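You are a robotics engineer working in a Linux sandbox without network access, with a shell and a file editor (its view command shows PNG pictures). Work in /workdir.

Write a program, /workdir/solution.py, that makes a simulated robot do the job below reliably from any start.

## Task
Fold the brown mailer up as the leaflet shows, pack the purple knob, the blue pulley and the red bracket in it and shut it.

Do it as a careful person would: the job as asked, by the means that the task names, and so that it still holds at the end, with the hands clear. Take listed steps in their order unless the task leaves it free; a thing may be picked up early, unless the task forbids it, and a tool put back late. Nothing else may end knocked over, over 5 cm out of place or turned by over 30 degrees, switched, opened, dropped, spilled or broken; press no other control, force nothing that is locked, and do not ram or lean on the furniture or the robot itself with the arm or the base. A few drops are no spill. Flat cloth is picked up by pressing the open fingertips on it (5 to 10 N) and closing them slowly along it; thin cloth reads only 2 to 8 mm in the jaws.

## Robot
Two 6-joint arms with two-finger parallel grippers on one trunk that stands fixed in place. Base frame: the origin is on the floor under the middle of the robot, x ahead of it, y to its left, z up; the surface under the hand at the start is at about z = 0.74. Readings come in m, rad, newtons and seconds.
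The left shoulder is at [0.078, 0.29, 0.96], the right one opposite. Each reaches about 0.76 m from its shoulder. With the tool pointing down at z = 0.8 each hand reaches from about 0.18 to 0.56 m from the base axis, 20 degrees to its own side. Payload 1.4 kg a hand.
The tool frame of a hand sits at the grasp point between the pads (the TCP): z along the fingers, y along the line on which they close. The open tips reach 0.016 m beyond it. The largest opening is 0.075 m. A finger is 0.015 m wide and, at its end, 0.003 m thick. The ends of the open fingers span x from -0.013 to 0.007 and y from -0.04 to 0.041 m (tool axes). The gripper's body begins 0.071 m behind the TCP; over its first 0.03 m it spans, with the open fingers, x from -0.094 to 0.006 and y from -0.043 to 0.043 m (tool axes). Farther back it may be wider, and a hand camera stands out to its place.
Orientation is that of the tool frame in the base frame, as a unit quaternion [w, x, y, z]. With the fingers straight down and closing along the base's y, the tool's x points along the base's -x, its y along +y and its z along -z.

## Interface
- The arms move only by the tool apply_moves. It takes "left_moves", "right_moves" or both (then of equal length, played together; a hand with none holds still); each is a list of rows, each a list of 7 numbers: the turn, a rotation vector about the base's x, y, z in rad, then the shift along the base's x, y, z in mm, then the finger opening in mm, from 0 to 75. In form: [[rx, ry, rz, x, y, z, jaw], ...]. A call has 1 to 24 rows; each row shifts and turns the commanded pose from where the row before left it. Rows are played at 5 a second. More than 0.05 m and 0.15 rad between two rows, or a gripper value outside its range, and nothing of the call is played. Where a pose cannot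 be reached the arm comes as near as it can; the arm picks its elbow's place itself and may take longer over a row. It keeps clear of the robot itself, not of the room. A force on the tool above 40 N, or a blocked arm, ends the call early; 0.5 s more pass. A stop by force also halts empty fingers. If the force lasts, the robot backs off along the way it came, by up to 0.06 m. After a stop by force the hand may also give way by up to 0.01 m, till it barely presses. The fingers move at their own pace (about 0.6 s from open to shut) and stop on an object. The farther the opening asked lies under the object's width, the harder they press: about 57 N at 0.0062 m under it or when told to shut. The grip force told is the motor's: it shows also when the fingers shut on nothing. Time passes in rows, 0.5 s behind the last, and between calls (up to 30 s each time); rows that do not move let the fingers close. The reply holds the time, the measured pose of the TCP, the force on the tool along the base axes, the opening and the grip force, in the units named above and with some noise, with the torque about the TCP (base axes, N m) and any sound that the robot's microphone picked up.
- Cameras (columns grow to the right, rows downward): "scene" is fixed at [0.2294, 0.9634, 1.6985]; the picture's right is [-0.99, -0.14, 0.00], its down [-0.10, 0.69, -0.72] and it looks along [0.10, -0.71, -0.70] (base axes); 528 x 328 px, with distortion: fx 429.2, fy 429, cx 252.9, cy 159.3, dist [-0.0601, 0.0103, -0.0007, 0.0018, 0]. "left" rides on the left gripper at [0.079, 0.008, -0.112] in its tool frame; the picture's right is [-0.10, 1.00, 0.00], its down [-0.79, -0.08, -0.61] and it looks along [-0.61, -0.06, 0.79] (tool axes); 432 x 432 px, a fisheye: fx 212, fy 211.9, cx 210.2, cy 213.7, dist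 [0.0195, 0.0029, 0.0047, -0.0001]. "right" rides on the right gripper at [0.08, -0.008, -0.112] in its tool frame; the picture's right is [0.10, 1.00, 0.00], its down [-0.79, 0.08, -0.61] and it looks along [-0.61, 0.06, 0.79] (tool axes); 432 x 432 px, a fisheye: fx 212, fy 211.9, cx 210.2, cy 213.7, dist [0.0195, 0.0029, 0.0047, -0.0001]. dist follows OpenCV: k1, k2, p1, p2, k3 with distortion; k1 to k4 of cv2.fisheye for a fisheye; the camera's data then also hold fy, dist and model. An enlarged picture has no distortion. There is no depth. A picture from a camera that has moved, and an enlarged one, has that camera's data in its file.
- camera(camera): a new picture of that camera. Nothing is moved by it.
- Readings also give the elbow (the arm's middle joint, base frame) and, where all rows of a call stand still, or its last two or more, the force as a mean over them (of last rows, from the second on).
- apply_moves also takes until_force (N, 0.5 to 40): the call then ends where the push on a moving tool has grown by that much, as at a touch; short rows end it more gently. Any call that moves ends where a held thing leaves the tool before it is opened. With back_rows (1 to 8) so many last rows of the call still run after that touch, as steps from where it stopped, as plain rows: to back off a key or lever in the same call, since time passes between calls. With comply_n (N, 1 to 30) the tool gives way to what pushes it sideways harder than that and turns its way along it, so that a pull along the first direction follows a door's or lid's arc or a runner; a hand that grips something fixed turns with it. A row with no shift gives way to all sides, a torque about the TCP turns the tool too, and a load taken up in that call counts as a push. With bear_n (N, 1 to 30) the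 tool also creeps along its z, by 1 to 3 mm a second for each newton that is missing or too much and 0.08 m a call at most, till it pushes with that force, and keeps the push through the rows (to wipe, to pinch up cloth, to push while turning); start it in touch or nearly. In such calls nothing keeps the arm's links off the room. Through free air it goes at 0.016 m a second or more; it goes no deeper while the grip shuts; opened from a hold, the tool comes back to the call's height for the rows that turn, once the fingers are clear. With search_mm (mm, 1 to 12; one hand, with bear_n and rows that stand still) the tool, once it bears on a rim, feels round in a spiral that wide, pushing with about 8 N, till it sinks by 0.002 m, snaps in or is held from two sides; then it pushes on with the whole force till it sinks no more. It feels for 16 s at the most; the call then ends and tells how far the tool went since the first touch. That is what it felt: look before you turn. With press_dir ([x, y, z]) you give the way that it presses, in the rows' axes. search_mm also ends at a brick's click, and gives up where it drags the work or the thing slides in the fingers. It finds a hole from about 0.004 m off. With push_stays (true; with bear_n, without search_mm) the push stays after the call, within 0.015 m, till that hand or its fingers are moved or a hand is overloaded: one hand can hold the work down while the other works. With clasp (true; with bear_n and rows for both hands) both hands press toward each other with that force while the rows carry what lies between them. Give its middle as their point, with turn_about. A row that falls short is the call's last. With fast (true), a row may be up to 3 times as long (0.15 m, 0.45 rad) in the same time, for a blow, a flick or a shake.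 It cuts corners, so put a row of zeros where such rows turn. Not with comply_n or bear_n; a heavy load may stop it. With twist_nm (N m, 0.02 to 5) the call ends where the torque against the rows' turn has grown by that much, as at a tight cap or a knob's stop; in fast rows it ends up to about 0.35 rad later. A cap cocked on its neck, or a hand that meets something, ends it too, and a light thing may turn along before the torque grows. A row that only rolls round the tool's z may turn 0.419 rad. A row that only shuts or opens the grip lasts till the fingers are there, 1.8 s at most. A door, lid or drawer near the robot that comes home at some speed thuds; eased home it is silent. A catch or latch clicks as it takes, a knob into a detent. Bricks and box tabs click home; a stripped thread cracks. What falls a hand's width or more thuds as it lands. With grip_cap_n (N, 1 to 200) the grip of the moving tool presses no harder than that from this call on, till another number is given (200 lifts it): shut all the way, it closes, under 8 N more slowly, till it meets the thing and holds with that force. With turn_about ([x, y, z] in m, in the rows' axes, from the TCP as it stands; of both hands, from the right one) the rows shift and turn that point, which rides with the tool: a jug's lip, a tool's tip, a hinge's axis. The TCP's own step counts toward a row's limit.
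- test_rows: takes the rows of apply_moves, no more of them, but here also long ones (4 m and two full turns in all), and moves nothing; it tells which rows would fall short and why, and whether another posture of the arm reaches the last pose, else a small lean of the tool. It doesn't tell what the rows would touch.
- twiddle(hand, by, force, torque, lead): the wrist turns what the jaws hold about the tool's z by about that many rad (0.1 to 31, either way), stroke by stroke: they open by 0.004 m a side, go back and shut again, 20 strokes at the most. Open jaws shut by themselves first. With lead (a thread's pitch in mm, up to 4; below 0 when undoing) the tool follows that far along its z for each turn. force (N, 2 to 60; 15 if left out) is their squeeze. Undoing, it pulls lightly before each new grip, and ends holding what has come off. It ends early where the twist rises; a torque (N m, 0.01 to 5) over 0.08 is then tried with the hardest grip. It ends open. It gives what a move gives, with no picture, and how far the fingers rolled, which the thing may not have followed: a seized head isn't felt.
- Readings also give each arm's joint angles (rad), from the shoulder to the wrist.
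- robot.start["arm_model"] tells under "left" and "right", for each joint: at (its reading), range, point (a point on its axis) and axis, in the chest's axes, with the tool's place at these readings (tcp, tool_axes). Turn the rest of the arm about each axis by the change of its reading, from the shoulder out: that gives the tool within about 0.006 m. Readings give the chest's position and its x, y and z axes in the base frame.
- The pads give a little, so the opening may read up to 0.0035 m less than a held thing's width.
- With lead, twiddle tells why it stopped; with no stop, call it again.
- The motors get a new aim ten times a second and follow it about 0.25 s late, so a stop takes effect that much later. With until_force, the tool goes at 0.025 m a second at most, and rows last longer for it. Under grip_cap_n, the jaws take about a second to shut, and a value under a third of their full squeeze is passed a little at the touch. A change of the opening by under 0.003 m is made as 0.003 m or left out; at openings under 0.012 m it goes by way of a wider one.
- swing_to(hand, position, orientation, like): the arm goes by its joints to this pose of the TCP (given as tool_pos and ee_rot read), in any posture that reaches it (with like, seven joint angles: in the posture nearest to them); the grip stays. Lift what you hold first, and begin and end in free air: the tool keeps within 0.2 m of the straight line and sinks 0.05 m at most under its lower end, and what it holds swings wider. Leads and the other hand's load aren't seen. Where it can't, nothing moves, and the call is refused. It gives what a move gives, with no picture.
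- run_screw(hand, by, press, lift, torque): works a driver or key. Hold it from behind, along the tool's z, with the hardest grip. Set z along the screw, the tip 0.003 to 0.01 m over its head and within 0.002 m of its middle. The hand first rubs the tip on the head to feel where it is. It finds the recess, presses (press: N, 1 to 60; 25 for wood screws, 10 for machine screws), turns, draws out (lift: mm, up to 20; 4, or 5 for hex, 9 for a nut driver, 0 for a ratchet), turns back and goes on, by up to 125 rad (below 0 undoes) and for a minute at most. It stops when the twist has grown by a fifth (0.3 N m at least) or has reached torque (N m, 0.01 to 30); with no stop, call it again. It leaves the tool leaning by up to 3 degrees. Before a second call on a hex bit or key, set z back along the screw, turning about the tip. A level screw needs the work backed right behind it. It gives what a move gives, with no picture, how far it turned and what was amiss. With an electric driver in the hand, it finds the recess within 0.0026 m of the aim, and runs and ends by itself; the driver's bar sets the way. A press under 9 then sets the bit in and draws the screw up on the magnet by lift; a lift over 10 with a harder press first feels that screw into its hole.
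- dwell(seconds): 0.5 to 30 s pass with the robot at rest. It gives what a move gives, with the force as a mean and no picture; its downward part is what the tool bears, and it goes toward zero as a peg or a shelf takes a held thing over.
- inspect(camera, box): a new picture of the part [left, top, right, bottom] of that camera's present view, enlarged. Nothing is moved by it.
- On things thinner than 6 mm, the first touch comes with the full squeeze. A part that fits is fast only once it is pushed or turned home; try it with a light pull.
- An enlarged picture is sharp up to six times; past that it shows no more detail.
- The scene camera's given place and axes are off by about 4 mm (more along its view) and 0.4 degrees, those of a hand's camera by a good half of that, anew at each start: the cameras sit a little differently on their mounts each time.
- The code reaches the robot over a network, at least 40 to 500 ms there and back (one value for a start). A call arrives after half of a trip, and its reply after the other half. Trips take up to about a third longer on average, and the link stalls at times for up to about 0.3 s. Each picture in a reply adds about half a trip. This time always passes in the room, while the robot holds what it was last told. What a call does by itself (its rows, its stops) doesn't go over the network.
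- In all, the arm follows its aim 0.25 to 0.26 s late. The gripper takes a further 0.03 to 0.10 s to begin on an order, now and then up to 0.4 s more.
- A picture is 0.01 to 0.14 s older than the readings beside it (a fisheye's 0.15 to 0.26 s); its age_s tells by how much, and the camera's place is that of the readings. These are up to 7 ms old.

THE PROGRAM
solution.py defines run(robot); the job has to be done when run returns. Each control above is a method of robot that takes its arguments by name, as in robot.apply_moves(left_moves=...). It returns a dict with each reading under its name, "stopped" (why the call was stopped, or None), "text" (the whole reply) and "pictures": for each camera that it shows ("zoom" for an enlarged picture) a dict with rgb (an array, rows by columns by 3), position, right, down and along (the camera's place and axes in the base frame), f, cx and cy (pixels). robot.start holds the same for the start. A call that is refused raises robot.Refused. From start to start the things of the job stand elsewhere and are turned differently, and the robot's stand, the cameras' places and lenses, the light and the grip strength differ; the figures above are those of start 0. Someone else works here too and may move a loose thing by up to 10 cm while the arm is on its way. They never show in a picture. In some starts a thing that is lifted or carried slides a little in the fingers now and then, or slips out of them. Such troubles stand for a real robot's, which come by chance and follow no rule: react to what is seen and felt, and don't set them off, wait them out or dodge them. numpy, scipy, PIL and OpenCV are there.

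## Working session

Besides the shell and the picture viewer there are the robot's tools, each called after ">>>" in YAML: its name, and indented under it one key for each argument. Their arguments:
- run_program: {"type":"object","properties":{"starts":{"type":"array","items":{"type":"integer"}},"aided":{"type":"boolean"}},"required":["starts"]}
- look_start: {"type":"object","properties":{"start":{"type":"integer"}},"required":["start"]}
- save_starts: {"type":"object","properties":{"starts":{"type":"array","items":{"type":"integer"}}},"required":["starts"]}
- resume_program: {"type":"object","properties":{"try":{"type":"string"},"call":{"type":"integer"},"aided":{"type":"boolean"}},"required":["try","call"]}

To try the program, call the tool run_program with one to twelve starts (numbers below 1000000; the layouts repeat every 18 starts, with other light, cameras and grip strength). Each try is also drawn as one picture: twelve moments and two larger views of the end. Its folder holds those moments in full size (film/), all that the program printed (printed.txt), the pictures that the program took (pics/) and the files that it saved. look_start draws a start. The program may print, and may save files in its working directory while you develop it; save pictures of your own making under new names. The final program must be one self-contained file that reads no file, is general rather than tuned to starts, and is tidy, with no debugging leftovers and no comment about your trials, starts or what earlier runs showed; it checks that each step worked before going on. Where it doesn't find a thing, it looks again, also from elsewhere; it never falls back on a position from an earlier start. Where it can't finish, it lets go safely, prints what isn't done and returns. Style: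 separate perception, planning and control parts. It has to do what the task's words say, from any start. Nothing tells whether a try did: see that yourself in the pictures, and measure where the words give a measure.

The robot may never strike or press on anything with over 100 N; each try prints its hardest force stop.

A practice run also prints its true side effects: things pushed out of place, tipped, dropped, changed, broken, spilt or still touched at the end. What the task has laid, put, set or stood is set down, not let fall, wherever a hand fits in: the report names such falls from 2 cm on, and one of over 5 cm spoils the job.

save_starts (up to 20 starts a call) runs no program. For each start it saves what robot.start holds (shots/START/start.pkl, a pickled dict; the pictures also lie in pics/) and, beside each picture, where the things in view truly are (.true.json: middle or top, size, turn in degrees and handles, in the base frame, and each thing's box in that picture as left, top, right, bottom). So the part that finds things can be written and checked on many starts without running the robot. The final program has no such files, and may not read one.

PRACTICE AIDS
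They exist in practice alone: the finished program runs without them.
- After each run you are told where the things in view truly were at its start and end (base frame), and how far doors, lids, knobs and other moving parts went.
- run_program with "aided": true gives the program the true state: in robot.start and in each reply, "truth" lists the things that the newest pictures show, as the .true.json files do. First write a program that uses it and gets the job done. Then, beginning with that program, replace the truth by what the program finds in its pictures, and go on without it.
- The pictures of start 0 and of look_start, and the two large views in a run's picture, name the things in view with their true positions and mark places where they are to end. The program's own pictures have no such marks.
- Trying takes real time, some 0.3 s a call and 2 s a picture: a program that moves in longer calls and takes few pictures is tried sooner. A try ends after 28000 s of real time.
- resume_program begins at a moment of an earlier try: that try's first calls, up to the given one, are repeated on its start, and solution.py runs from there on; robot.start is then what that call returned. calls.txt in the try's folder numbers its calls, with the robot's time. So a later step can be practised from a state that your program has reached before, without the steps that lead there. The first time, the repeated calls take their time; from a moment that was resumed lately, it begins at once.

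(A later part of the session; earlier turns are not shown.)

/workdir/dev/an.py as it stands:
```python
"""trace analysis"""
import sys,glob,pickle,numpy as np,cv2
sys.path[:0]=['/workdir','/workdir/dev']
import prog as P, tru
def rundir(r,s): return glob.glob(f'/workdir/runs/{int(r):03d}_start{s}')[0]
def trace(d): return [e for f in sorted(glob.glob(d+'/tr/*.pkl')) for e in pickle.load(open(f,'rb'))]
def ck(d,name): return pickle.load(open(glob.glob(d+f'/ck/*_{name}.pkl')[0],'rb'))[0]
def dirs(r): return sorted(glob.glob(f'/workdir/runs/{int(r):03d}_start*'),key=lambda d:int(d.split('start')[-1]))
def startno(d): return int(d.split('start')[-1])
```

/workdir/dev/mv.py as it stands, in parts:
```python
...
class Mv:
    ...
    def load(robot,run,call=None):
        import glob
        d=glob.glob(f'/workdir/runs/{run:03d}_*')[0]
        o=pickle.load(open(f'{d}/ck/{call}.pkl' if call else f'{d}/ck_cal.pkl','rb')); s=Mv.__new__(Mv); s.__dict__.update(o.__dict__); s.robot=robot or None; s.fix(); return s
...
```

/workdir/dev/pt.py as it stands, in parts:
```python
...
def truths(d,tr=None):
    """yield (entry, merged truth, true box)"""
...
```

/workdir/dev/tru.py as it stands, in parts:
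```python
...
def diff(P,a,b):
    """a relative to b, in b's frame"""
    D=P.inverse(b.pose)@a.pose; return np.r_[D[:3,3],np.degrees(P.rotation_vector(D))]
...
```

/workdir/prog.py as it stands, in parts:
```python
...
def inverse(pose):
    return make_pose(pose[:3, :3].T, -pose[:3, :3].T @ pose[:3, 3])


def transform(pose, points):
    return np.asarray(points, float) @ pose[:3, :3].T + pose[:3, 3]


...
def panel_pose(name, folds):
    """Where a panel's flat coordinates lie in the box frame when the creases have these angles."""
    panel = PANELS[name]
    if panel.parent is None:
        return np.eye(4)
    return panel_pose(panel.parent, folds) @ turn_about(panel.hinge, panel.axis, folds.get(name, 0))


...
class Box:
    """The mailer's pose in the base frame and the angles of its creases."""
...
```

View /workdir/runs/065_start10/film.png

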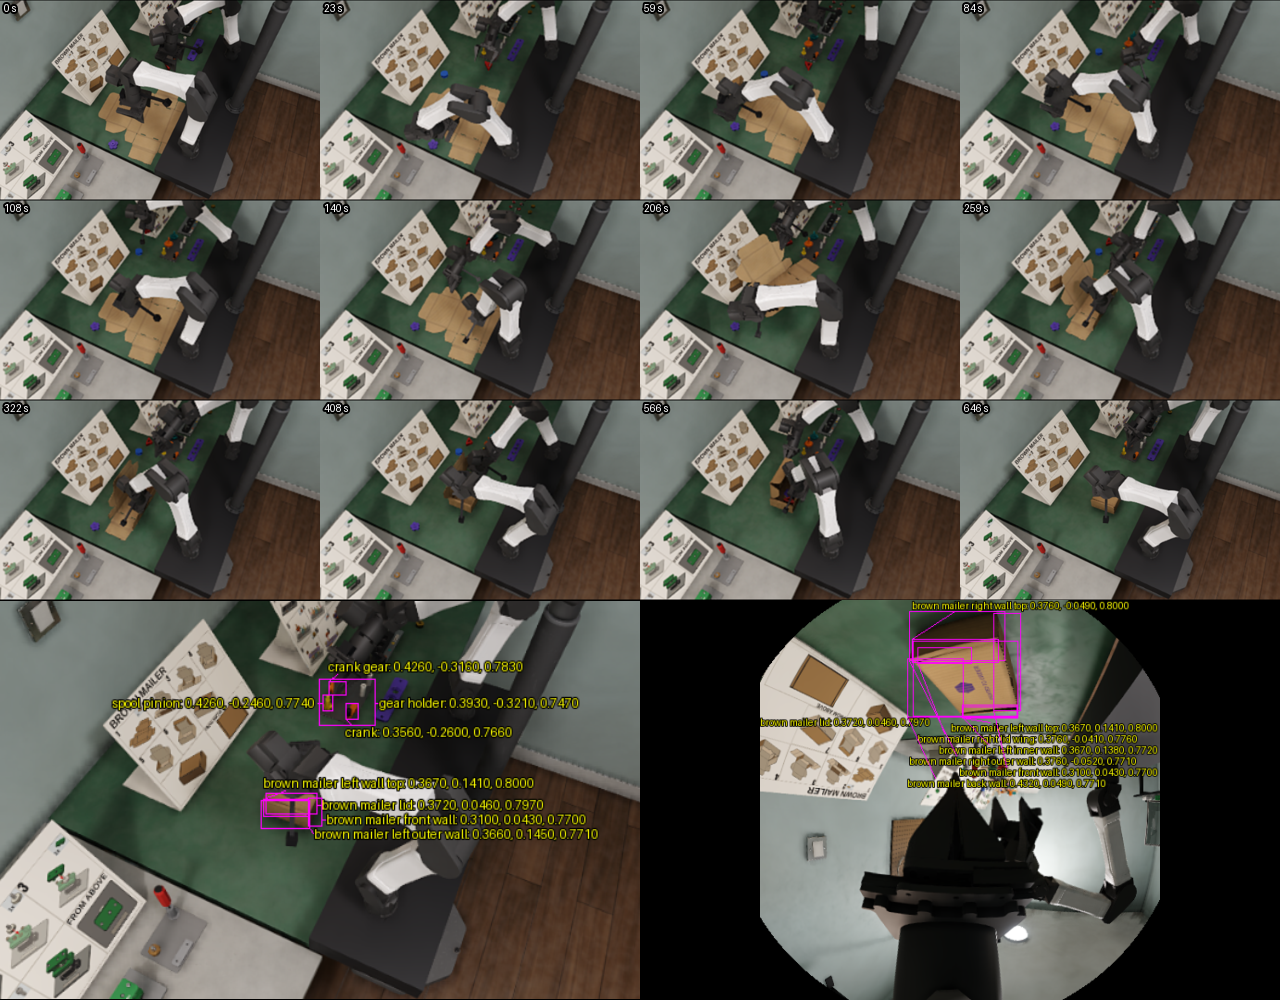

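```bash
cd /workdir && for s in 0 12 6; do echo == $s; python3 dev/pt.py 65 $s 136 200 | cut -c1-170 | head -42; done
```

```text
== 0
136 188s fold_front:1616 T(398,-5,1) d[3,-5,1,1,0,1] F88 B84 be-13/-19 beR-13 |L e-1,1,2 r1 w30.3 |R e4,0,-2 r2 w2.4
   # 136 STEP folding the front wall True
136 188s folding the front wall T(398,-5,1) d[3,-5,1,1,0,1]
138 190s fold_first:1757 T(398,-6,1) d[3,-6,1,1,0,1] |L e0,1,2 r0 w30.3 |R e4,0,-2 r2 w2.4
139 190s LOOK fold_first:1757 T(398,-6,1) d[0,-4,1,1,0,0] F88/94 fit 167 0.94
141 192s fold_first:1763 T(398,-6,1) d[0,-4,1,0,0,0] |R e-1,0,-1 r1 w2.4
143 196s fold_ear:1669 T(398,-6,1) d[0,-4,0,0,0,0] |L e-5,1,-2 r0 w0.0 |R e-1,0,-1 r1 w2.4
145 200s fold_ear:1670 T(399,-6,1) d[1,-4,0,0,0,0] fe167/152 |L e-6,2,-1 r1 w0.0 |R e0,0,-1 r1 w2.4
148 204s fold_ear:1672 T(399,-6,1) d[1,-4,0,0,0,0] fe94/90 |L e1,0,3 r0 w0.0 |R e-1,0,-1 r1 w2.4
150 209s fold_ear:1669 T(399,-6,1) d[1,-4,0,0,0,0] |L e-2,0,3 r0 w0.0 |R e-1,0,-1 r1 w2.4
152 213s fold_ear:1670 T(396,-16,-0) d[-2,-14,0,0,0,-2] B72/87 be144/160 |L e6,-1,5 r2 w0.0 |R e-5,-7,-1 r2 w2.4
155 223s fold_ear:1672 T(396,-16,-0) d[-2,-14,0,0,0,-2] be85/90 |L e-3,1,0 r0 w0.0 |R e-5,-7,-1 r2 w2.4
157 228s fold_first:1766 T(396,-17,-0) d[-2,-14,0,0,0,-1] |L e-1,0,3 r0 w0.0 |R e-5,-7,-1 r2 w2.4
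158 228s LOOK fold_first:1766 T(396,-17,-0) d[1,-6,0,0,0,0] fit 176 0.96
160 232s get_under_flap:1692 T(393,-15,0) d[-7,-5,-3,-1,-1,1] F64 beR-7/-15 |L e-3,-2,-1 r1 w0.0 |R e3,1,2 r1 w2.4
162 234s get_under_flap:1693 T(393,-15,0) d[-7,-5,-3,-1,-1,1] |L e-4,0,-3 r1 w0.0 |R e3,1,2 r1 w2.4
164 236s get_under_flap:1694 T(398,-13,0) d[3,-2,0,0,0,1] F88 o21/28 t8/0 i7/0 |L e-6,1,-3 r1 w0.0 |R e-1,-6,-1 r2 w2.4
166 238s fold_first:1771 T(398,-13,0) d[3,-2,0,0,0,1] F90 o38/46 |L e-6,0,-1 r1 w0.0 |R e4,1,0 r1 w2.4
168 241s fold_first:1773 T(398,-13,0) d[3,-2,0,0,0,1] o16 t1 i1 |L e-1,0,3 r0 w0.0 |R e4,1,0 r1 w2.4
170 245s nudge_back:1705 T(399,-13,0) d[4,-2,0,0,0,1] |L e2,-1,3 r1 w0.0 |R e4,1,0 r1 w2.4
172 247s nudge_back:1706 T(398,-13,0) d[3,-2,0,0,0,1] B91/88 L3/-4 w3 |L e-7,-1,-2 r2 w0.0 |R e4,1,0 r1 w2.4
174 249s nudge_back:1707 T(398,-13,0) d[3,-2,0,0,0,1] B88/85 |L e-2,2,1 r0 w0.0 |R e4,1,0 r1 w2.4
176 252s set_back_upright:1714 T(398,-13,0) d[3,-2,0,0,0,1] |L e-1,0,1 r0 w0.0 |R e4,1,0 r1 w2.4
177 252s LOOK set_back_upright:1714 T(398,-13,0) d[0,-5,0,0,0,0] F90/80 fit 172 0.97
179 258s fold_first:1776 T(398,-13,0) d[0,-5,0,0,0,0] o23/15 |L e-1,2,0 r1 w0.0 |R e4,1,0 r1 w2.4
181 262s roll:1721 T(398,-13,0) d[0,-4,0,0,0,0] o84/90 t7/0 i6/0 be89 |L e-2,-1,3 r0 w0.0 |R e4,1,0 r1 w2.4
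183 264s roll:1722 T(398,-13,0) d[0,-5,0,0,0,0] o90 t80/90 i12/0 |L e-3,-2,-1 r1 w64.3 |R e4,1,0 r1 w2.4
185 267s roll:1725 T(398,-13,0) d[0,-4,0,0,0,0] t98/90 i53/60 fe90 |L e-1,2,5 r1 w28.6 |R e4,1,0 r1 w2.4
187 269s roll:1732 T(398,-13,0) d[0,-5,0,0,0,0] i60 |L e-2,2,0 r1 w34.0 |R e4,1,0 r1 w2.4
189 271s roll:1733 T(398,-14,0) d[0,-6,0,0,0,0] t68/75 i112/105 |L e0,0,-1 r1 w8.5 |R e3,0,0 r1 w2.4
191 273s roll:1736 T(398,-14,0) d[0,-6,0,0,0,0] |L e-3,-1,0 r0 w10.2 |R e3,0,0 r1 w2.4
193 275s roll:1737 T(398,-14,0) d[0,-6,0,0,0,0] i110/105 |L e0,1,2 r0 w30.3 |R e3,0,0 r1 w2.4
195 280s lock:1747 T(398,-14,0) d[0,-6,0,0,0,0] |L e-8,2,-3 r2 w0.0 |R e4,0,0 r1 w2.4
197 282s lock:1748 T(398,-14,0) d[0,-6,0,0,0,0] |L e-1,0,2 r0 w0.0 |R e3,0,0 r1 w2.4
199 285s lock:1747 T(398,-14,0) d[0,-6,0,0,0,0] |L e-8,2,-3 r2 w0.0 |R e4,0,0 r1 w2.4
== 12
136 198s fold_ear:1672 T(411,-60,0) d[10,5,0,0,0,0] F87 B85 w3 fe95/90 be-20 beR-20 |L e2,-3,3 r0 w0.0 |R e1,0,0 r1 w2.6
138 203s fold_ear:1669 T(411,-60,0) d[10,5,0,0,0,0] |L e5,-2,2 r1 w0.0 |R e1,0,0 r1 w2.6
140 207s fold_ear:1670 T(411,-60,0) d[10,6,0,0,0,0] B76/85 be156/160 |L e6,0,4 r1 w0.0 |R e1,0,0 r1 w2.6
143 217s fold_ear:1672 T(411,-60,0) d[10,6,0,0,0,0] be92 |L e-3,1,-1 r0 w0.0 |R e1,0,0 r1 w2.6
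145 222s fold_first:1766 T(411,-60,0) d[10,6,0,0,0,0] |L e0,-1,0 r1 w0.0 |R e1,0,0 r1 w2.6
146 222s LOOK fold_first:1766 T(411,-60,0) d[8,6,0,0,0,0] F87/81 fe95/90 fit 189 0.95
148 226s get_under_flap:1692 T(407,-59,1) d[-1,7,1,-1,-1,1] F63 B78/75 beR-11/-22 |L e-1,0,-3 r0 w0.0 |R e2,0,3 r1 w2.6
150 228s get_under_flap:1693 T(407,-59,1) d[-1,7,0,-1,-1,1] |L e-3,2,-4 r1 w0.0 |R e2,0,2 r1 w2.6
152 229s get_under_flap:1694 T(413,-57,1) d[11,9,2,1,0,0] F86/81 o19/28 t8/0 i7/0 beR-15/-22 |L e-5,2,-4 r2 w0.0 |R e4,0,0 r2 w2.6
154 231s fold_first:1771 T(414,-57,0) d[11,9,0,0,0,0] F91 o39/46 |L e-2,0,-1 r1 w0.0 |R e3,1,0 r1 w2.6
156 235s fold_first:1773 T(413,-58,1) d[11,8,0,0,0,0] o16 t1 i1 |L e0,-2,1 r0 w0.0 |R e3,1,0 r1 w2.6
158 238s nudge_back:1705 T(414,-58,1) d[11,9,0,0,0,0] |L e1,-1,1 r1 w0.0 |R e3,1,0 r1 w2.6
160 241s nudge_back:1706 T(413,-57,1) d[11,9,0,0,0,0] B92/88 L4/1 |L e-5,0,-4 r1 w0.0 |R e3,1,0 r1 w2.6
162 243s nudge_back:1707 T(413,-57,1) d[10,9,0,0,0,1] L1 |L e3,2,5 r1 w0.0 |R e3,1,0 r1 w2.6
164 246s set_back_upright:1714 T(413,-57,1) d[11,9,0,0,0,1] |L e0,1,-1 r0 w0.0 |R e3,1,0 r1 w2.6
165 246s LOOK set_back_upright:1714 T(413,-57,1) d[8,6,0,0,0,0] fe95/90 fit 174 0.97
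167 252s fold_first:1776 T(413,-57,1) d[8,6,0,0,0,0] o23/17 |L e0,2,-1 r1 w0.0 |R e4,1,0 r1 w2.6
169 256s roll:1721 T(413,-57,1) d[8,6,0,0,0,0] B79/90 w12/6 o86/90 t5/0 |L e1,0,1 r0 w0.0 |R e4,1,0 r1 w2.6
171 258s roll:1722 T(413,-57,1) d[8,6,0,0,0,0] o91 t74/90 i20/0 be99/90 |L e-2,0,-1 r1 w64.1 |R e4,1,0 r1 w2.6
173 261s roll:1725 T(413,-57,1) d[8,6,0,0,0,0] B82/90 t69/90 i83/60 be90 |L e1,2,4 r1 w30.4 |R e4,1,0 r1 w2.6
175 263s roll:1732 T(413,-57,1) d[8,6,0,0,0,0] t72/90 |L e1,1,0 r0 w32.8 |R e4,1,0 r1 w2.6
177 265s roll:1733 T(413,-59,1) d[8,5,0,0,0,0] t68/75 i112/105 fe90 |L e4,1,0 r1 w8.4 |R e3,0,0 r1 w2.6
179 268s roll:1736 T(413,-59,1) d[7,5,0,0,0,0] |L e1,0,0 r0 w9.0 |R e3,0,0 r1 w2.6
181 270s roll:1737 T(413,-59,1) d[7,5,0,0,0,0] o62/90 t40/75 i67/105 |L e-1,3,-2 r1 w29.9 |R e3,0,0 r1 w2.6
183 275s lock:1747 T(413,-59,1) d[7,5,0,0,0,0] B85/90 o45/90 t45/75 i76/105 be82/90 |L e-5,4,-4 r1 w0.0 |R e3,0,0 r1 w2.6
185 277s lock:1748 T(413,-59,1) d[7,5,0,0,0,0] t39/75 i64/105 |L e1,3,-1 r0 w0.0 |R e3,0,0 r1 w2.6
187 280s lock:1747 T(413,-59,1) d[7,5,0,0,0,0] t45/75 i77/105 |L e-5,2,-5 r1 w0.0 |R e3,0,0 r1 w2.6
189 282s lock:1748 T(413,-59,1) d[7,5,0,0,0,0] t39/75 i64/105 |L e1,1,-1 r1 w0.0 |R e3,0,0 r1 w2.6
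191 285s lock:1747 T(413,-59,1) d[7,5,0,0,0,0] o41/90 t44/75 i79/105 |L e-7,0,-5 r2 w0.0 |R e3,0,0 r1 w2.6
193 287s lock:1748 T(413,-59,1) d[7,5,0,0,0,0] B87 t39/75 i64/105 |L e0,1,-1 r0 w0.0 |R e3,0,0 r1 w2.6
   # 193 SETBACK Setback('the tabs of the left wall did not click')
195 289s withdraw:1372 T(413,-59,1) d[7,5,0,0,0,0] |L e-1,2,2 r0 w29.9
197 291s withdraw:1372 T(428,-56,4) d[23,7,0,0,0,3] F53/90 |R e-1,-2,1 r0 w30.2
199 294s recover:2116 T(428,-56,3) d[23,7,0,0,0,3] |L e0,0,0 r0 w29.9 |R e-2,-1,-2 r0 w30.2
== 6
136 220s fold_first:1757 T(399,77,-1) d[4,-3,0,0,0,-1] F87/90 B84 be-14/-21 beR-14/-20 |L e8,1,1 r3 w2.5 |R e-2,-1,-1 r1 w30.0
137 220s LOOK fold_first:1757 T(399,77,-1) d[1,-5,0,0,0,0] L1/-6 be-14/-20 fit 145 0.90
139 223s fold_first:1763 T(402,76,-1) d[3,-6,0,0,0,0] |L e2,0,0 r1 w2.5
141 228s fold_ear:1669 T(401,76,-1) d[3,-6,0,0,0,0] |L e2,0,0 r1 w2.5 |R e-3,-2,-2 r0 w0.0
143 232s fold_ear:1670 T(402,76,-1) d[4,-5,0,0,0,1] feR168/152 |L e2,0,0 r1 w2.5 |R e-4,-1,-3 r1 w0.0
146 237s fold_ear:1672 T(402,76,-1) d[4,-5,0,0,0,0] feR97/90 |L e2,0,0 r1 w2.5 |R e0,0,0 r0 w0.0
148 242s fold_ear:1669 T(402,76,-1) d[4,-5,0,0,0,1] |L e2,0,0 r1 w2.5 |R e2,2,0 r0 w0.0
150 247s fold_ear:1670 T(401,76,-2) d[3,-6,0,0,0,0] B73/88 beR149/160 |L e2,0,0 r1 w2.5 |R e5,0,3 r1 w0.0
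153 258s fold_ear:1672 T(401,76,-2) d[3,-6,0,0,0,0] beR89 |L e2,0,0 r1 w2.5 |R e-2,-2,-3 r0 w0.0
155 263s fold_first:1766 T(401,76,-2) d[3,-6,0,0,0,0] |L e2,0,0 r1 w2.5 |R e-1,0,2 r0 w0.0
156 263s LOOK fold_first:1766 T(401,76,-2) d[1,-4,0,0,0,0] F87/80 L1/-5 feR97/90 fit 185 0.93
158 269s get_under_flap:1692 T(400,75,-2) d[-5,-5,-2,1,-1,0] F63 be-8/-19 |L e4,-1,2 r1 w2.5 |R e-4,1,-4 r1 w0.0
160 271s get_under_flap:1693 T(400,75,-2) d[-5,-5,-2,1,-1,0] |L e4,-1,2 r1 w2.5 |R e-2,0,-4 r1 w0.0
162 273s get_under_flap:1694 T(407,74,-1) d[6,-6,1,-1,0,0] F85/80 oR19/28 tR9/0 iR8/0 |L e6,-2,0 r2 w2.5 |R e2,-1,-2 r1 w0.0
164 276s fold_first:1771 T(406,73,-2) d[6,-7,0,0,0,0] F90 oR39/46 |L e5,-2,0 r1 w2.5 |R e0,2,-1 r0 w0.0
166 280s fold_first:1773 T(406,73,-2) d[6,-7,0,0,0,0] oR17 tR1 iR1 |L e5,-2,0 r1 w2.5 |R e0,0,1 r0 w0.0
168 284s nudge_back:1705 T(406,73,-2) d[6,-7,0,0,0,0] |L e5,-2,0 r1 w2.5 |R e-1,2,3 r0 w0.0
170 287s nudge_back:1706 T(406,73,-2) d[6,-7,0,0,0,0] B92/88 |L e5,-1,0 r1 w2.5 |R e-7,1,-6 r2 w0.0
172 289s nudge_back:1707 T(406,73,-2) d[6,-7,0,0,0,0] B89/85 |L e5,-2,0 r1 w2.5 |R e-1,-3,-2 r0 w0.0
174 293s set_back_upright:1714 T(406,73,-2) d[6,-7,0,0,0,0] |L e5,-2,0 r1 w2.5 |R e-1,-1,-1 r1 w0.0
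175 293s LOOK set_back_upright:1714 T(406,73,-2) d[1,-4,0,0,0,0] feR97/90 beR89/78 fit 182 0.96
177 300s fold_first:1776 T(406,73,-2) d[1,-4,0,0,0,0] oR21/17 |L e5,-1,0 r1 w2.5 |R e-5,-3,-5 r1 w0.0
179 304s roll:1721 T(406,73,-2) d[1,-4,0,0,0,0] oR85/90 tR6/0 iR6/0 |L e5,-1,0 r1 w2.5 |R e-1,1,-1 r1 w0.0
181 307s roll:1722 T(406,73,-2) d[1,-4,0,0,0,0] oR90 tR81/90 iR12/0 |L e5,-1,0 r1 w2.5 |R e-3,0,-3 r1 w64.5
183 310s roll:1725 T(406,73,-2) d[1,-4,0,0,0,0] tR98/90 iR51/60 feR91 |L e5,-1,0 r1 w2.5 |R e-1,0,4 r0 w29.8
185 313s roll:1732 T(406,73,-2) d[1,-4,0,0,0,0] iR58 |L e5,-1,0 r1 w2.5 |R e-1,0,-2 r0 w33.8
187 316s roll:1733 T(407,74,-2) d[2,-3,0,0,0,0] tR70/75 iR110/105 |L e5,-1,0 r1 w2.5 |R e2,1,-2 r1 w8.4
189 318s roll:1736 T(407,74,-2) d[2,-3,0,0,0,0] |L e5,-1,0 r1 w2.5 |R e-1,2,-2 r1 w10.3
191 320s roll:1737 T(406,74,-2) d[1,-3,0,0,0,0] |L e5,-1,0 r1 w2.5 |R e0,0,0 r0 w30.2
193 326s lock:1747 T(407,74,-2) d[1,-3,0,0,0,0] |L e5,-1,0 r1 w2.5 |R e-7,-3,-7 r2 w0.0
195 329s lock:1748 T(407,74,-2) d[1,-3,0,0,0,0] |L e5,-1,0 r1 w2.5 |R e-1,-2,-2 r1 w0.0
197 333s lock:1747 T(407,74,-2) d[2,-3,0,0,0,0] |L e5,-1,0 r1 w2.5 |R e-8,-3,-7 r2 w0.0
199 335s lock:1748 T(407,74,-2) d[2,-3,0,0,0,0] |L e5,-1,0 r1 w2.5 |R e1,0,-2 r0 w0.0
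```

```bash
cd /workdir && cat > dev/rolls.py <<'EOF'
import sys,numpy as np
sys.path.insert(0,'/workdir/dev')
import an,tru,pt; P=an.P
run=sys.argv[1]
for s in sys.argv[2:]:
    n=0; out=[]
    for e,m,tb in pt.truths(an.rundir(run,s)):
        if e['kind']=='note' and ('click' in e['text'] or 'SETBACK' in e['text']):
            print('     #',e['call'],e['text'][-50:])
            if 'SETBACK' in e['text'] and 'room' not in e['text'] and 'bracket' not in e['text']: break
        if e['kind']!='move' or tb is None or e['tag'].split(':')[0] not in('roll','lock'): continue
        h=e['moved'][0]; x='' if h=='left' else '_r'; H=e['hands'][h]; sg=1 if h=='left' else -1; bel=P.Box(*e['box'])
        tip=P.transform(P.inverse(bel.pose)@H['tool'],P.PAD_MIDDLE); d=tru.diff(P,tb,bel)
        tab=P.transform(P.panel_pose('inner'+x,tb.folds),[0,sg*222.3,1.4])
        print(s,h[0],e['call'],e['tag'],f"F{tb['front']:.0f} B{tb['back']:.0f} w{tb['wing'+x]:.0f} fe{tb['front_ear'+x]:.0f} be{tb['back_ear'+x]:.0f} o{tb['outer'+x]:.1f} t{tb['top'+x]:.1f} i{tb['inner'+x]:.1f} tab({sg*tab[1]:.1f},{tab[2]:.1f}) tip({tip[0]:.0f},{sg*tip[1]:.0f},{tip[2]:.0f}) dv{sg*d[1]:.0f} w{H['width']:.1f}")
EOF
python3 dev/rolls.py 65 10 5 9 17 1 2 0 6 | grep -v -E "roll:172[12]|roll:1736"
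```

```text
     # 68 hand missed the red bracket: it closed to 0.0 mm')
10 r 210 roll:1725 F90 B89 w4 fe90 be90 o88.8 t98.3 i51.8 tab(62.3,7.9) tip(-22,87,28) dv3 w29.0
10 r 212 roll:1732 F90 B89 w4 fe90 be90 o90.0 t98.8 i57.0 tab(67.5,4.4) tip(-22,84,4) dv3 w33.9
10 r 214 roll:1733 F90 B89 w4 fe90 be90 o90.0 t70.0 i110.2 tab(92.3,2.5) tip(-19,95,6) dv1 w8.4
10 r 218 roll:1737 F90 B89 w4 fe90 be90 o89.6 t77.8 i101.3 tab(90.9,1.7) tip(-28,96,75) dv1 w30.4
     # 220 apply_moves stop None heard click, click 
10 r 220 lock:1747 F90 B89 w4 fe90 be90 o89.6 t80.4 i98.8 tab(91.0,1.4) tip(-10,96,57) dv1 w0.0
10 r 222 lock:1748 F90 B89 w4 fe90 be90 o89.6 t80.4 i98.8 tab(91.0,1.4) tip(-10,97,80) dv1 w0.0
10 l 263 roll:1725 F90 B90 w0 fe94 be94 o90.5 t99.1 i50.6 tab(61.8,6.9) tip(-22,85,27) dv-2 w29.6
10 l 265 roll:1732 F90 B90 w0 fe93 be93 o90.2 t98.7 i57.1 tab(67.5,4.3) tip(-23,83,5) dv-2 w33.6
10 l 267 roll:1733 F89 B90 w0 fe90 be90 o90.0 t69.3 i110.9 tab(92.3,2.5) tip(-20,94,7) dv-5 w8.4
10 l 271 roll:1737 F89 B90 w0 fe90 be90 o89.7 t77.4 i101.7 tab(90.9,1.7) tip(-28,95,76) dv-5 w30.2
     # 273 apply_moves stop None heard click, click 
10 l 273 lock:1747 F89 B90 w0 fe90 be90 o89.6 t80.5 i98.7 tab(91.0,1.3) tip(-13,94,59) dv-5 w0.0
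10 l 275 lock:1748 F89 B90 w0 fe90 be90 o89.6 t80.5 i98.7 tab(91.0,1.3) tip(-12,94,84) dv-5 w0.0
5 r 186 roll:1725 F90 B88 w2 fe91 be90 o88.9 t98.2 i53.0 tab(63.3,7.3) tip(-21,84,25) dv5 w30.0
5 r 188 roll:1732 F90 B88 w2 fe90 be90 o88.9 t98.0 i57.7 tab(67.4,5.1) tip(-20,81,4) dv5 w34.0
5 r 190 roll:1733 F90 B88 w2 fe90 be90 o90.1 t68.6 i111.5 tab(92.3,2.6) tip(-20,93,5) dv4 w8.5
5 r 194 roll:1737 F90 B88 w2 fe90 be90 o89.7 t76.9 i102.2 tab(90.9,1.7) tip(-26,93,76) dv4 w30.3
     # 196 apply_moves stop None heard click, click 
5 r 196 lock:1747 F90 B88 w2 fe90 be90 o89.6 t80.6 i98.6 tab(91.0,1.3) tip(-9,92,60) dv4 w0.0
5 r 198 lock:1748 F90 B88 w2 fe90 be90 o89.6 t80.6 i98.6 tab(91.0,1.3) tip(-9,90,83) dv4 w0.0
5 l 239 roll:1725 F90 B89 w0 fe90 be90 o88.9 t98.3 i53.7 tab(64.0,6.8) tip(-23,87,28) dv-6 w27.8
5 l 241 roll:1732 F89 B89 w0 fe90 be90 o89.1 t98.3 i57.6 tab(67.6,4.9) tip(-21,84,6) dv-6 w34.0
5 l 243 roll:1733 F89 B89 w0 fe90 be90 o90.0 t70.0 i110.1 tab(92.2,2.5) tip(-20,95,8) dv-7 w8.5
5 l 247 roll:1737 F88 B89 w0 fe90 be90 o89.7 t77.3 i101.9 tab(91.0,1.7) tip(-28,95,76) dv-7 w29.6
     # 249 apply_moves stop None heard click, click 
5 l 249 lock:1747 F89 B89 w0 fe90 be90 o89.6 t80.4 i98.8 tab(91.0,1.4) tip(-11,94,58) dv-7 w0.0
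5 l 251 lock:1748 F89 B89 w0 fe90 be90 o89.6 t80.4 i98.8 tab(91.0,1.4) tip(-12,96,79) dv-7 w0.0
     # 426  of the lid does not stay bent on the right side')
9 l 174 roll:1725 F91 B86 w5 fe91 be90 o88.8 t97.8 i52.3 tab(62.3,8.0) tip(-23,86,28) dv11 w29.9
9 l 176 roll:1732 F91 B86 w5 fe90 be89 o88.9 t98.0 i58.4 tab(68.1,4.8) tip(-24,84,5) dv11 w33.8
9 l 178 roll:1733 F91 B86 w5 fe90 be90 o90.0 t68.8 i111.2 tab(92.1,2.6) tip(-21,95,7) dv10 w8.3
9 l 182 roll:1737 F91 B85 w5 fe90 be90 o89.7 t76.2 i102.9 tab(91.0,1.8) tip(-26,95,75) dv10 w29.5
     # 184 apply_moves stop None heard click, click 
9 l 184 lock:1747 F91 B88 w5 fe90 be90 o89.6 t80.5 i98.7 tab(91.0,1.3) tip(-12,97,58) dv10 w0.0
9 l 186 lock:1748 F91 B88 w5 fe90 be90 o89.6 t80.5 i98.7 tab(91.0,1.3) tip(-10,94,85) dv10 w0.0
9 r 227 roll:1725 F90 B89 w0 fe93 be93 o89.6 t98.5 i51.4 tab(62.1,7.5) tip(-21,86,30) dv-11 w28.8
9 r 229 roll:1732 F90 B90 w0 fe92 be92 o89.3 t98.2 i57.6 tab(67.5,4.8) tip(-20,83,7) dv-11 w33.8
9 r 231 roll:1733 F89 B89 w0 fe90 be90 o90.0 t69.7 i110.4 tab(92.2,2.5) tip(-20,94,7) dv-12 w8.6
9 r 235 roll:1737 F89 B89 w0 fe90 be90 o89.7 t76.0 i103.1 tab(91.0,1.8) tip(-26,94,79) dv-12 w29.5
     # 237 apply_moves stop None heard click, click 
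9 r 237 lock:1747 F89 B89 w0 fe90 be90 o90.4 t81.2 i98.0 tab(91.0,1.2) tip(-6,95,62) dv-12 w0.0
9 r 239 lock:1748 F89 B89 w0 fe90 be90 o89.6 t81.2 i98.0 tab(90.9,1.3) tip(-10,94,82) dv-12 w0.0
     # 445 p of the lid does not stay bent on the left side')
17 l 159 roll:1725 F91 B91 w-0 fe90 be90 o88.8 t96.8 i56.4 tab(65.1,6.5) tip(-21,88,28) dv8 w30.0
17 l 161 roll:1732 F91 B91 w-0 fe90 be90 o89.1 t97.9 i58.7 tab(68.3,4.6) tip(-23,83,4) dv8 w33.8
17 l 163 roll:1733 F91 B91 w-0 fe90 be90 o90.0 t68.9 i111.2 tab(92.2,2.6) tip(-20,95,6) dv7 w8.4
17 l 167 roll:1737 F91 B91 w-0 fe90 be90 o89.7 t77.1 i102.0 tab(90.9,1.7) tip(-29,95,75) dv8 w30.4
     # 169 apply_moves stop None heard click, click 
17 l 169 lock:1747 F91 B90 w-0 fe90 be90 o89.6 t80.5 i98.7 tab(91.0,1.3) tip(-11,97,57) dv8 w0.0
17 l 171 lock:1748 F91 B90 w-0 fe90 be90 o89.6 t80.5 i98.7 tab(91.0,1.3) tip(-10,92,86) dv8 w0.0
17 r 212 roll:1725 F90 B90 w0 fe94 be94 o90.5 t98.7 i51.5 tab(62.3,6.7) tip(-21,86,27) dv-9 w30.8
17 r 214 roll:1732 F90 B90 w0 fe93 be94 o90.3 t98.7 i56.9 tab(67.3,4.3) tip(-23,83,6) dv-9 w33.8
17 r 216 roll:1733 F90 B91 w0 fe90 be90 o90.0 t68.7 i111.4 tab(92.3,2.6) tip(-21,93,7) dv-12 w8.4
17 r 220 roll:1737 F89 B91 w0 fe90 be90 o89.9 t69.3 i109.4 tab(90.8,2.6) tip(-28,95,76) dv-12 w30.0
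17 r 222 lock:1747 F89 B91 w0 fe90 be90 o89.9 t69.8 i108.8 tab(90.7,2.5) tip(-12,95,60) dv-12 w0.0
17 r 224 lock:1748 F89 B91 w0 fe90 be90 o89.9 t69.5 i109.0 tab(90.6,2.5) tip(-11,93,84) dv-12 w0.0
17 r 226 lock:1747 F90 B91 w0 fe90 be90 o89.8 t69.9 i108.5 tab(90.5,2.5) tip(-36,97,60) dv-12 w0.0
17 r 228 lock:1748 F90 B91 w0 fe90 be90 o89.8 t69.6 i108.7 tab(90.4,2.6) tip(-36,94,86) dv-12 w0.0
17 r 230 lock:1747 F89 B91 w0 fe90 be90 o89.8 t70.0 i108.3 tab(90.3,2.5) tip(3,97,60) dv-12 w0.0
17 r 232 lock:1748 F89 B91 w0 fe90 be90 o89.8 t69.7 i108.4 tab(90.1,2.6) tip(7,92,84) dv-12 w0.0
     # 232 etback('the tabs of the right wall did not click')
1 r 183 roll:1725 F91 B89 w5 fe93 be91 o89.2 t97.8 i50.9 tab(61.0,8.5) tip(-23,88,28) dv1 w30.8
1 r 185 roll:1732 F91 B89 w5 fe93 be91 o90.4 t98.8 i56.7 tab(67.2,4.3) tip(-24,86,5) dv1 w34.0
1 r 187 roll:1733 F91 B88 w5 fe90 be90 o90.1 t72.5 i107.7 tab(92.2,2.2) tip(-22,97,6) dv0 w8.5
     # 189 apply_moves stop None heard click, click 
1 r 191 roll:1737 F91 B88 w5 fe90 be90 o89.6 t80.1 i99.1 tab(91.0,1.4) tip(-27,95,77) dv0 w30.4
1 r 193 lock:1747 F91 B88 w5 fe90 be90 o89.6 t80.1 i99.1 tab(91.0,1.4) tip(-13,96,59) dv0 w0.0
1 r 195 lock:1748 F91 B88 w5 fe90 be90 o89.6 t80.1 i99.1 tab(91.0,1.4) tip(-12,93,82) dv0 w0.0
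1 r 197 lock:1747 F91 B88 w5 fe90 be90 o89.6 t80.1 i99.1 tab(91.0,1.4) tip(-37,95,60) dv0 w0.0
1 r 199 lock:1748 F91 B88 w5 fe90 be90 o89.6 t80.1 i99.1 tab(91.0,1.4) tip(-35,92,84) dv0 w0.0
1 r 201 lock:1747 F91 B88 w5 fe90 be90 o89.6 t80.1 i99.1 tab(91.0,1.4) tip(6,96,59) dv0 w0.0
1 r 203 lock:1748 F91 B88 w5 fe90 be90 o89.6 t80.1 i99.1 tab(91.0,1.4) tip(10,93,86) dv0 w0.0
     # 203 etback('the tabs of the right wall did not click')
2 r 183 roll:1725 F90 B88 w3 fe93 be90 o89.4 t98.4 i54.5 tab(64.8,6.1) tip(-22,87,25) dv-6 w28.8
2 r 185 roll:1732 F90 B88 w3 fe92 be90 o89.2 t98.2 i57.7 tab(67.6,4.9) tip(-22,84,5) dv-6 w33.9
2 r 187 roll:1733 F90 B88 w3 fe90 be90 o90.0 t73.4 i106.9 tab(92.3,2.1) tip(-20,96,7) dv-7 w8.4
     # 189 apply_moves stop None heard click, click 
2 r 191 roll:1737 F90 B88 w3 fe90 be90 o89.6 t80.1 i99.1 tab(91.0,1.4) tip(-26,97,77) dv-7 w30.6
2 r 193 lock:1747 F90 B88 w3 fe90 be90 o89.6 t80.1 i99.1 tab(91.0,1.4) tip(-10,94,60) dv-7 w0.0
2 r 195 lock:1748 F91 B88 w3 fe90 be90 o89.6 t80.1 i99.1 tab(91.0,1.4) tip(-10,92,86) dv-7 w0.0
2 r 197 lock:1747 F91 B88 w3 fe90 be90 o89.6 t80.1 i99.1 tab(91.0,1.4) tip(-35,96,59) dv-7 w0.0
2 r 199 lock:1748 F91 B88 w3 fe90 be90 o89.6 t80.1 i99.1 tab(91.0,1.4) tip(-36,93,85) dv-7 w0.0
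2 r 201 lock:1747 F91 B88 w3 fe90 be90 o89.7 t80.1 i99.1 tab(91.0,1.4) tip(1,98,59) dv-7 w0.0
2 r 203 lock:1748 F91 B88 w3 fe90 be90 o89.6 t80.1 i99.1 tab(91.0,1.4) tip(8,92,85) dv-7 w0.0
     # 203 etback('the tabs of the right wall did not click')
0 l 185 roll:1725 F90 B87 w3 fe90 be90 o88.8 t98.1 i53.0 tab(63.2,7.4) tip(-23,87,28) dv-4 w28.6
0 l 187 roll:1732 F90 B87 w3 fe90 be90 o89.4 t98.2 i59.6 tab(69.4,4.0) tip(-24,85,5) dv-5 w34.0
0 l 189 roll:1733 F90 B87 w3 fe90 be90 o90.1 t68.0 i112.1 tab(92.3,2.7) tip(-22,95,6) dv-6 w8.5
0 l 193 roll:1737 F90 B87 w3 fe90 be90 o89.9 t69.3 i109.5 tab(90.9,2.6) tip(-28,96,78) dv-6 w30.3
0 l 195 lock:1747 F90 B86 w3 fe90 be90 o89.8 t69.8 i108.9 tab(90.8,2.5) tip(-13,95,60) dv-6 w0.0
0 l 197 lock:1748 F90 B87 w3 fe90 be90 o89.8 t69.5 i109.1 tab(90.7,2.6) tip(-11,93,86) dv-6 w0.0
0 l 199 lock:1747 F90 B87 w3 fe90 be90 o89.8 t69.9 i108.6 tab(90.6,2.5) tip(-38,95,60) dv-6 w0.0
0 l 201 lock:1748 F91 B86 w3 fe90 be90 o89.8 t69.6 i108.8 tab(90.5,2.6) tip(-36,92,85) dv-6 w0.0
0 l 203 lock:1747 F90 B86 w3 fe90 be90 o89.8 t69.9 i108.4 tab(90.3,2.5) tip(4,94,59) dv-6 w0.0
0 l 205 lock:1748 F91 B86 w3 fe90 be90 o89.8 t69.7 i108.6 tab(90.4,2.5) tip(6,92,86) dv-6 w0.0
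     # 205 Setback('the tabs of the left wall did not click')
6 r 183 roll:1725 F90 B89 w0 fe91 be90 o88.9 t98.3 i50.7 tab(61.4,8.4) tip(-23,85,27) dv4 w29.8
6 r 185 roll:1732 F90 B89 w0 fe91 be90 o89.2 t98.3 i58.2 tab(68.2,4.6) tip(-23,83,3) dv4 w33.8
6 r 187 roll:1733 F90 B87 w0 fe90 be90 o90.0 t70.2 i109.9 tab(92.2,2.4) tip(-20,94,5) dv3 w8.4
6 r 191 roll:1737 F90 B87 w0 fe90 be90 o89.9 t69.4 i109.3 tab(90.8,2.6) tip(-28,95,75) dv3 w30.2
6 r 193 lock:1747 F90 B87 w0 fe90 be90 o89.8 t69.8 i108.7 tab(90.6,2.5) tip(-12,96,56) dv3 w0.0
6 r 195 lock:1748 F90 B87 w0 fe90 be90 o89.8 t69.6 i108.8 tab(90.5,2.6) tip(-11,95,81) dv3 w0.0
6 r 197 lock:1747 F90 B87 w0 fe90 be90 o89.8 t69.9 i108.4 tab(90.3,2.5) tip(-37,96,56) dv3 w0.0
6 r 199 lock:1748 F90 B87 w0 fe90 be90 o89.8 t69.7 i108.5 tab(90.3,2.5) tip(-34,93,82) dv3 w0.0
6 r 201 lock:1747 F90 B87 w0 fe90 be90 o89.8 t70.1 i108.0 tab(90.1,2.5) tip(4,95,56) dv3 w0.0
6 r 203 lock:1748 F90 B87 w0 fe90 be90 o89.8 t69.8 i108.2 tab(90.0,2.5) tip(6,94,82) dv3 w0.0
     # 203 etback('the tabs of the right wall did not click')
```

```bash
cd /workdir && python3 dev/rolls.py 65 10 5 9 17 1 2 0 6 12 | grep -E "roll:173[36]"; python3 - <<'EOF'
import pickle,glob
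for s,c in ((0,189),(0,191),(10,214),(10,216),(1,187),(1,189),(17,216),(17,218),(6,187),(6,189),(17,163),(17,165)):
    n,kw,r=pickle.load(open(f'/workdir/runs/065_start{s}/rec/{c:04d}.pkl','rb'))
    print(s,c,[(h,r[h+'_grip_force'],r[h+'_grip_width'],[round(x[6],1) for x in kw[h+'_moves']][-1],r[h+'_wrist_force']) for h in('left','right') if r[h+'_grip_width']>0.007 and (r[h+'_wrist_force'] or 1)])
EOF
```

```text
10 r 214 roll:1733 F90 B89 w4 fe90 be90 o90.0 t70.0 i110.2 tab(92.3,2.5) tip(-19,95,6) dv1 w8.4
10 r 216 roll:1736 F90 B89 w4 fe90 be90 o89.8 t77.1 i103.2 tab(92.2,1.7) tip(-21,95,4) dv1 w9.3
10 l 267 roll:1733 F89 B90 w0 fe90 be90 o90.0 t69.3 i110.9 tab(92.3,2.5) tip(-20,94,7) dv-5 w8.4
10 l 269 roll:1736 F89 B90 w0 fe90 be90 o89.8 t76.4 i103.8 tab(92.1,1.8) tip(-22,94,6) dv-5 w9.3
5 r 190 roll:1733 F90 B88 w2 fe90 be90 o90.1 t68.6 i111.5 tab(92.3,2.6) tip(-20,93,5) dv4 w8.5
5 r 192 roll:1736 F90 B88 w2 fe90 be90 o89.8 t74.4 i105.8 tab(92.2,2.0) tip(-21,92,4) dv4 w9.2
5 l 243 roll:1733 F89 B89 w0 fe90 be90 o90.0 t70.0 i110.1 tab(92.2,2.5) tip(-20,95,8) dv-7 w8.5
5 l 245 roll:1736 F88 B89 w0 fe90 be90 o90.2 t75.2 i104.5 tab(91.6,1.9) tip(-21,95,5) dv-7 w9.6
9 l 178 roll:1733 F91 B86 w5 fe90 be90 o90.0 t68.8 i111.2 tab(92.1,2.6) tip(-21,95,7) dv10 w8.3
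9 l 180 roll:1736 F91 B86 w5 fe90 be90 o89.9 t69.3 i109.6 tab(91.0,2.6) tip(-24,95,5) dv10 w10.1
9 r 231 roll:1733 F89 B89 w0 fe90 be90 o90.0 t69.7 i110.4 tab(92.2,2.5) tip(-20,94,7) dv-12 w8.6
9 r 233 roll:1736 F89 B89 w0 fe90 be90 o89.9 t71.9 i108.2 tab(92.1,2.3) tip(-20,94,7) dv-12 w9.4
17 l 163 roll:1733 F91 B91 w-0 fe90 be90 o90.0 t68.9 i111.2 tab(92.2,2.6) tip(-20,95,6) dv7 w8.4
17 l 165 roll:1736 F91 B91 w-0 fe90 be90 o89.9 t76.3 i103.7 tab(91.9,1.8) tip(-23,95,5) dv8 w9.5
17 r 216 roll:1733 F90 B91 w0 fe90 be90 o90.0 t68.7 i111.4 tab(92.3,2.6) tip(-21,93,7) dv-12 w8.4
17 r 218 roll:1736 F90 B91 w0 fe90 be90 o89.9 t69.3 i109.5 tab(90.9,2.6) tip(-23,93,6) dv-12 w10.3
1 r 187 roll:1733 F91 B88 w5 fe90 be90 o90.1 t72.5 i107.7 tab(92.2,2.2) tip(-22,97,6) dv0 w8.5
1 r 189 roll:1736 F91 B88 w5 fe90 be90 o89.9 t80.0 i100.3 tab(92.1,1.4) tip(-24,98,5) dv0 w9.4
2 r 187 roll:1733 F90 B88 w3 fe90 be90 o90.0 t73.4 i106.9 tab(92.3,2.1) tip(-20,96,7) dv-7 w8.4
2 r 189 roll:1736 F90 B88 w3 fe90 be90 o89.7 t80.1 i100.2 tab(92.1,1.4) tip(-22,96,5) dv-7 w9.6
0 l 189 roll:1733 F90 B87 w3 fe90 be90 o90.1 t68.0 i112.1 tab(92.3,2.7) tip(-22,95,6) dv-6 w8.5
0 l 191 roll:1736 F90 B86 w3 fe90 be90 o90.0 t69.2 i109.6 tab(90.9,2.6) tip(-25,94,5) dv-6 w10.2
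6 r 187 roll:1733 F90 B87 w0 fe90 be90 o90.0 t70.2 i109.9 tab(92.2,2.4) tip(-20,94,5) dv3 w8.4
6 r 189 roll:1736 F90 B87 w0 fe90 be90 o89.9 t69.3 i109.3 tab(90.7,2.6) tip(-23,93,3) dv3 w10.3
12 l 177 roll:1733 F91 B83 w12 fe90 be90 o90.3 t67.6 i112.4 tab(92.2,2.7) tip(-18,96,8) dv5 w8.4
12 l 179 roll:1736 F91 B83 w12 fe90 be90 o90.2 t67.6 i112.4 tab(92.2,2.7) tip(-21,95,6) dv5 w9.0
0 189 [('left', 56.8, 0.0085, 0.0, [1.9, -2.5, 0.4])]
0 191 [('left', 8.2, 0.0102, 9.5, [-0.2, -1.0, 7.2])]
10 214 [('right', 59.7, 0.0084, 0.0, [1.7, 4.7, -0.1])]
10 216 [('right', 3.4, 0.0093, 9.4, [2.0, 2.1, 5.6])]
1 187 [('right', 58.0, 0.0085, 0.0, [2.9, 1.8, 0.2])]
1 189 [('right', 3.3, 0.0094, 9.5, [-2.0, -1.4, 6.5])]
17 216 [('left', 56.2, 0.0087, 0.0, [-1.1, 1.3, 8.9]), ('right', 55.8, 0.0084, 0.0, [1.5, 2.6, -2.2])]
17 218 [('left', 55.7, 0.0087, 0.0, [-0.9, 1.9, 10.1]), ('right', 7.4, 0.0103, 9.4, [-1.1, -0.2, 6.5])]
6 187 [('right', 54.9, 0.0084, 0.0, [1.2, 0.8, -0.2])]
6 189 [('right', 7.7, 0.0103, 9.4, [-2.8, -1.0, 5.5])]
17 163 [('left', 56.1, 0.0084, 0.0, [0.0, -1.5, -0.1])]
17 165 [('left', 2.9, 0.0095, 9.4, [0.7, -0.5, 6.1])]
```

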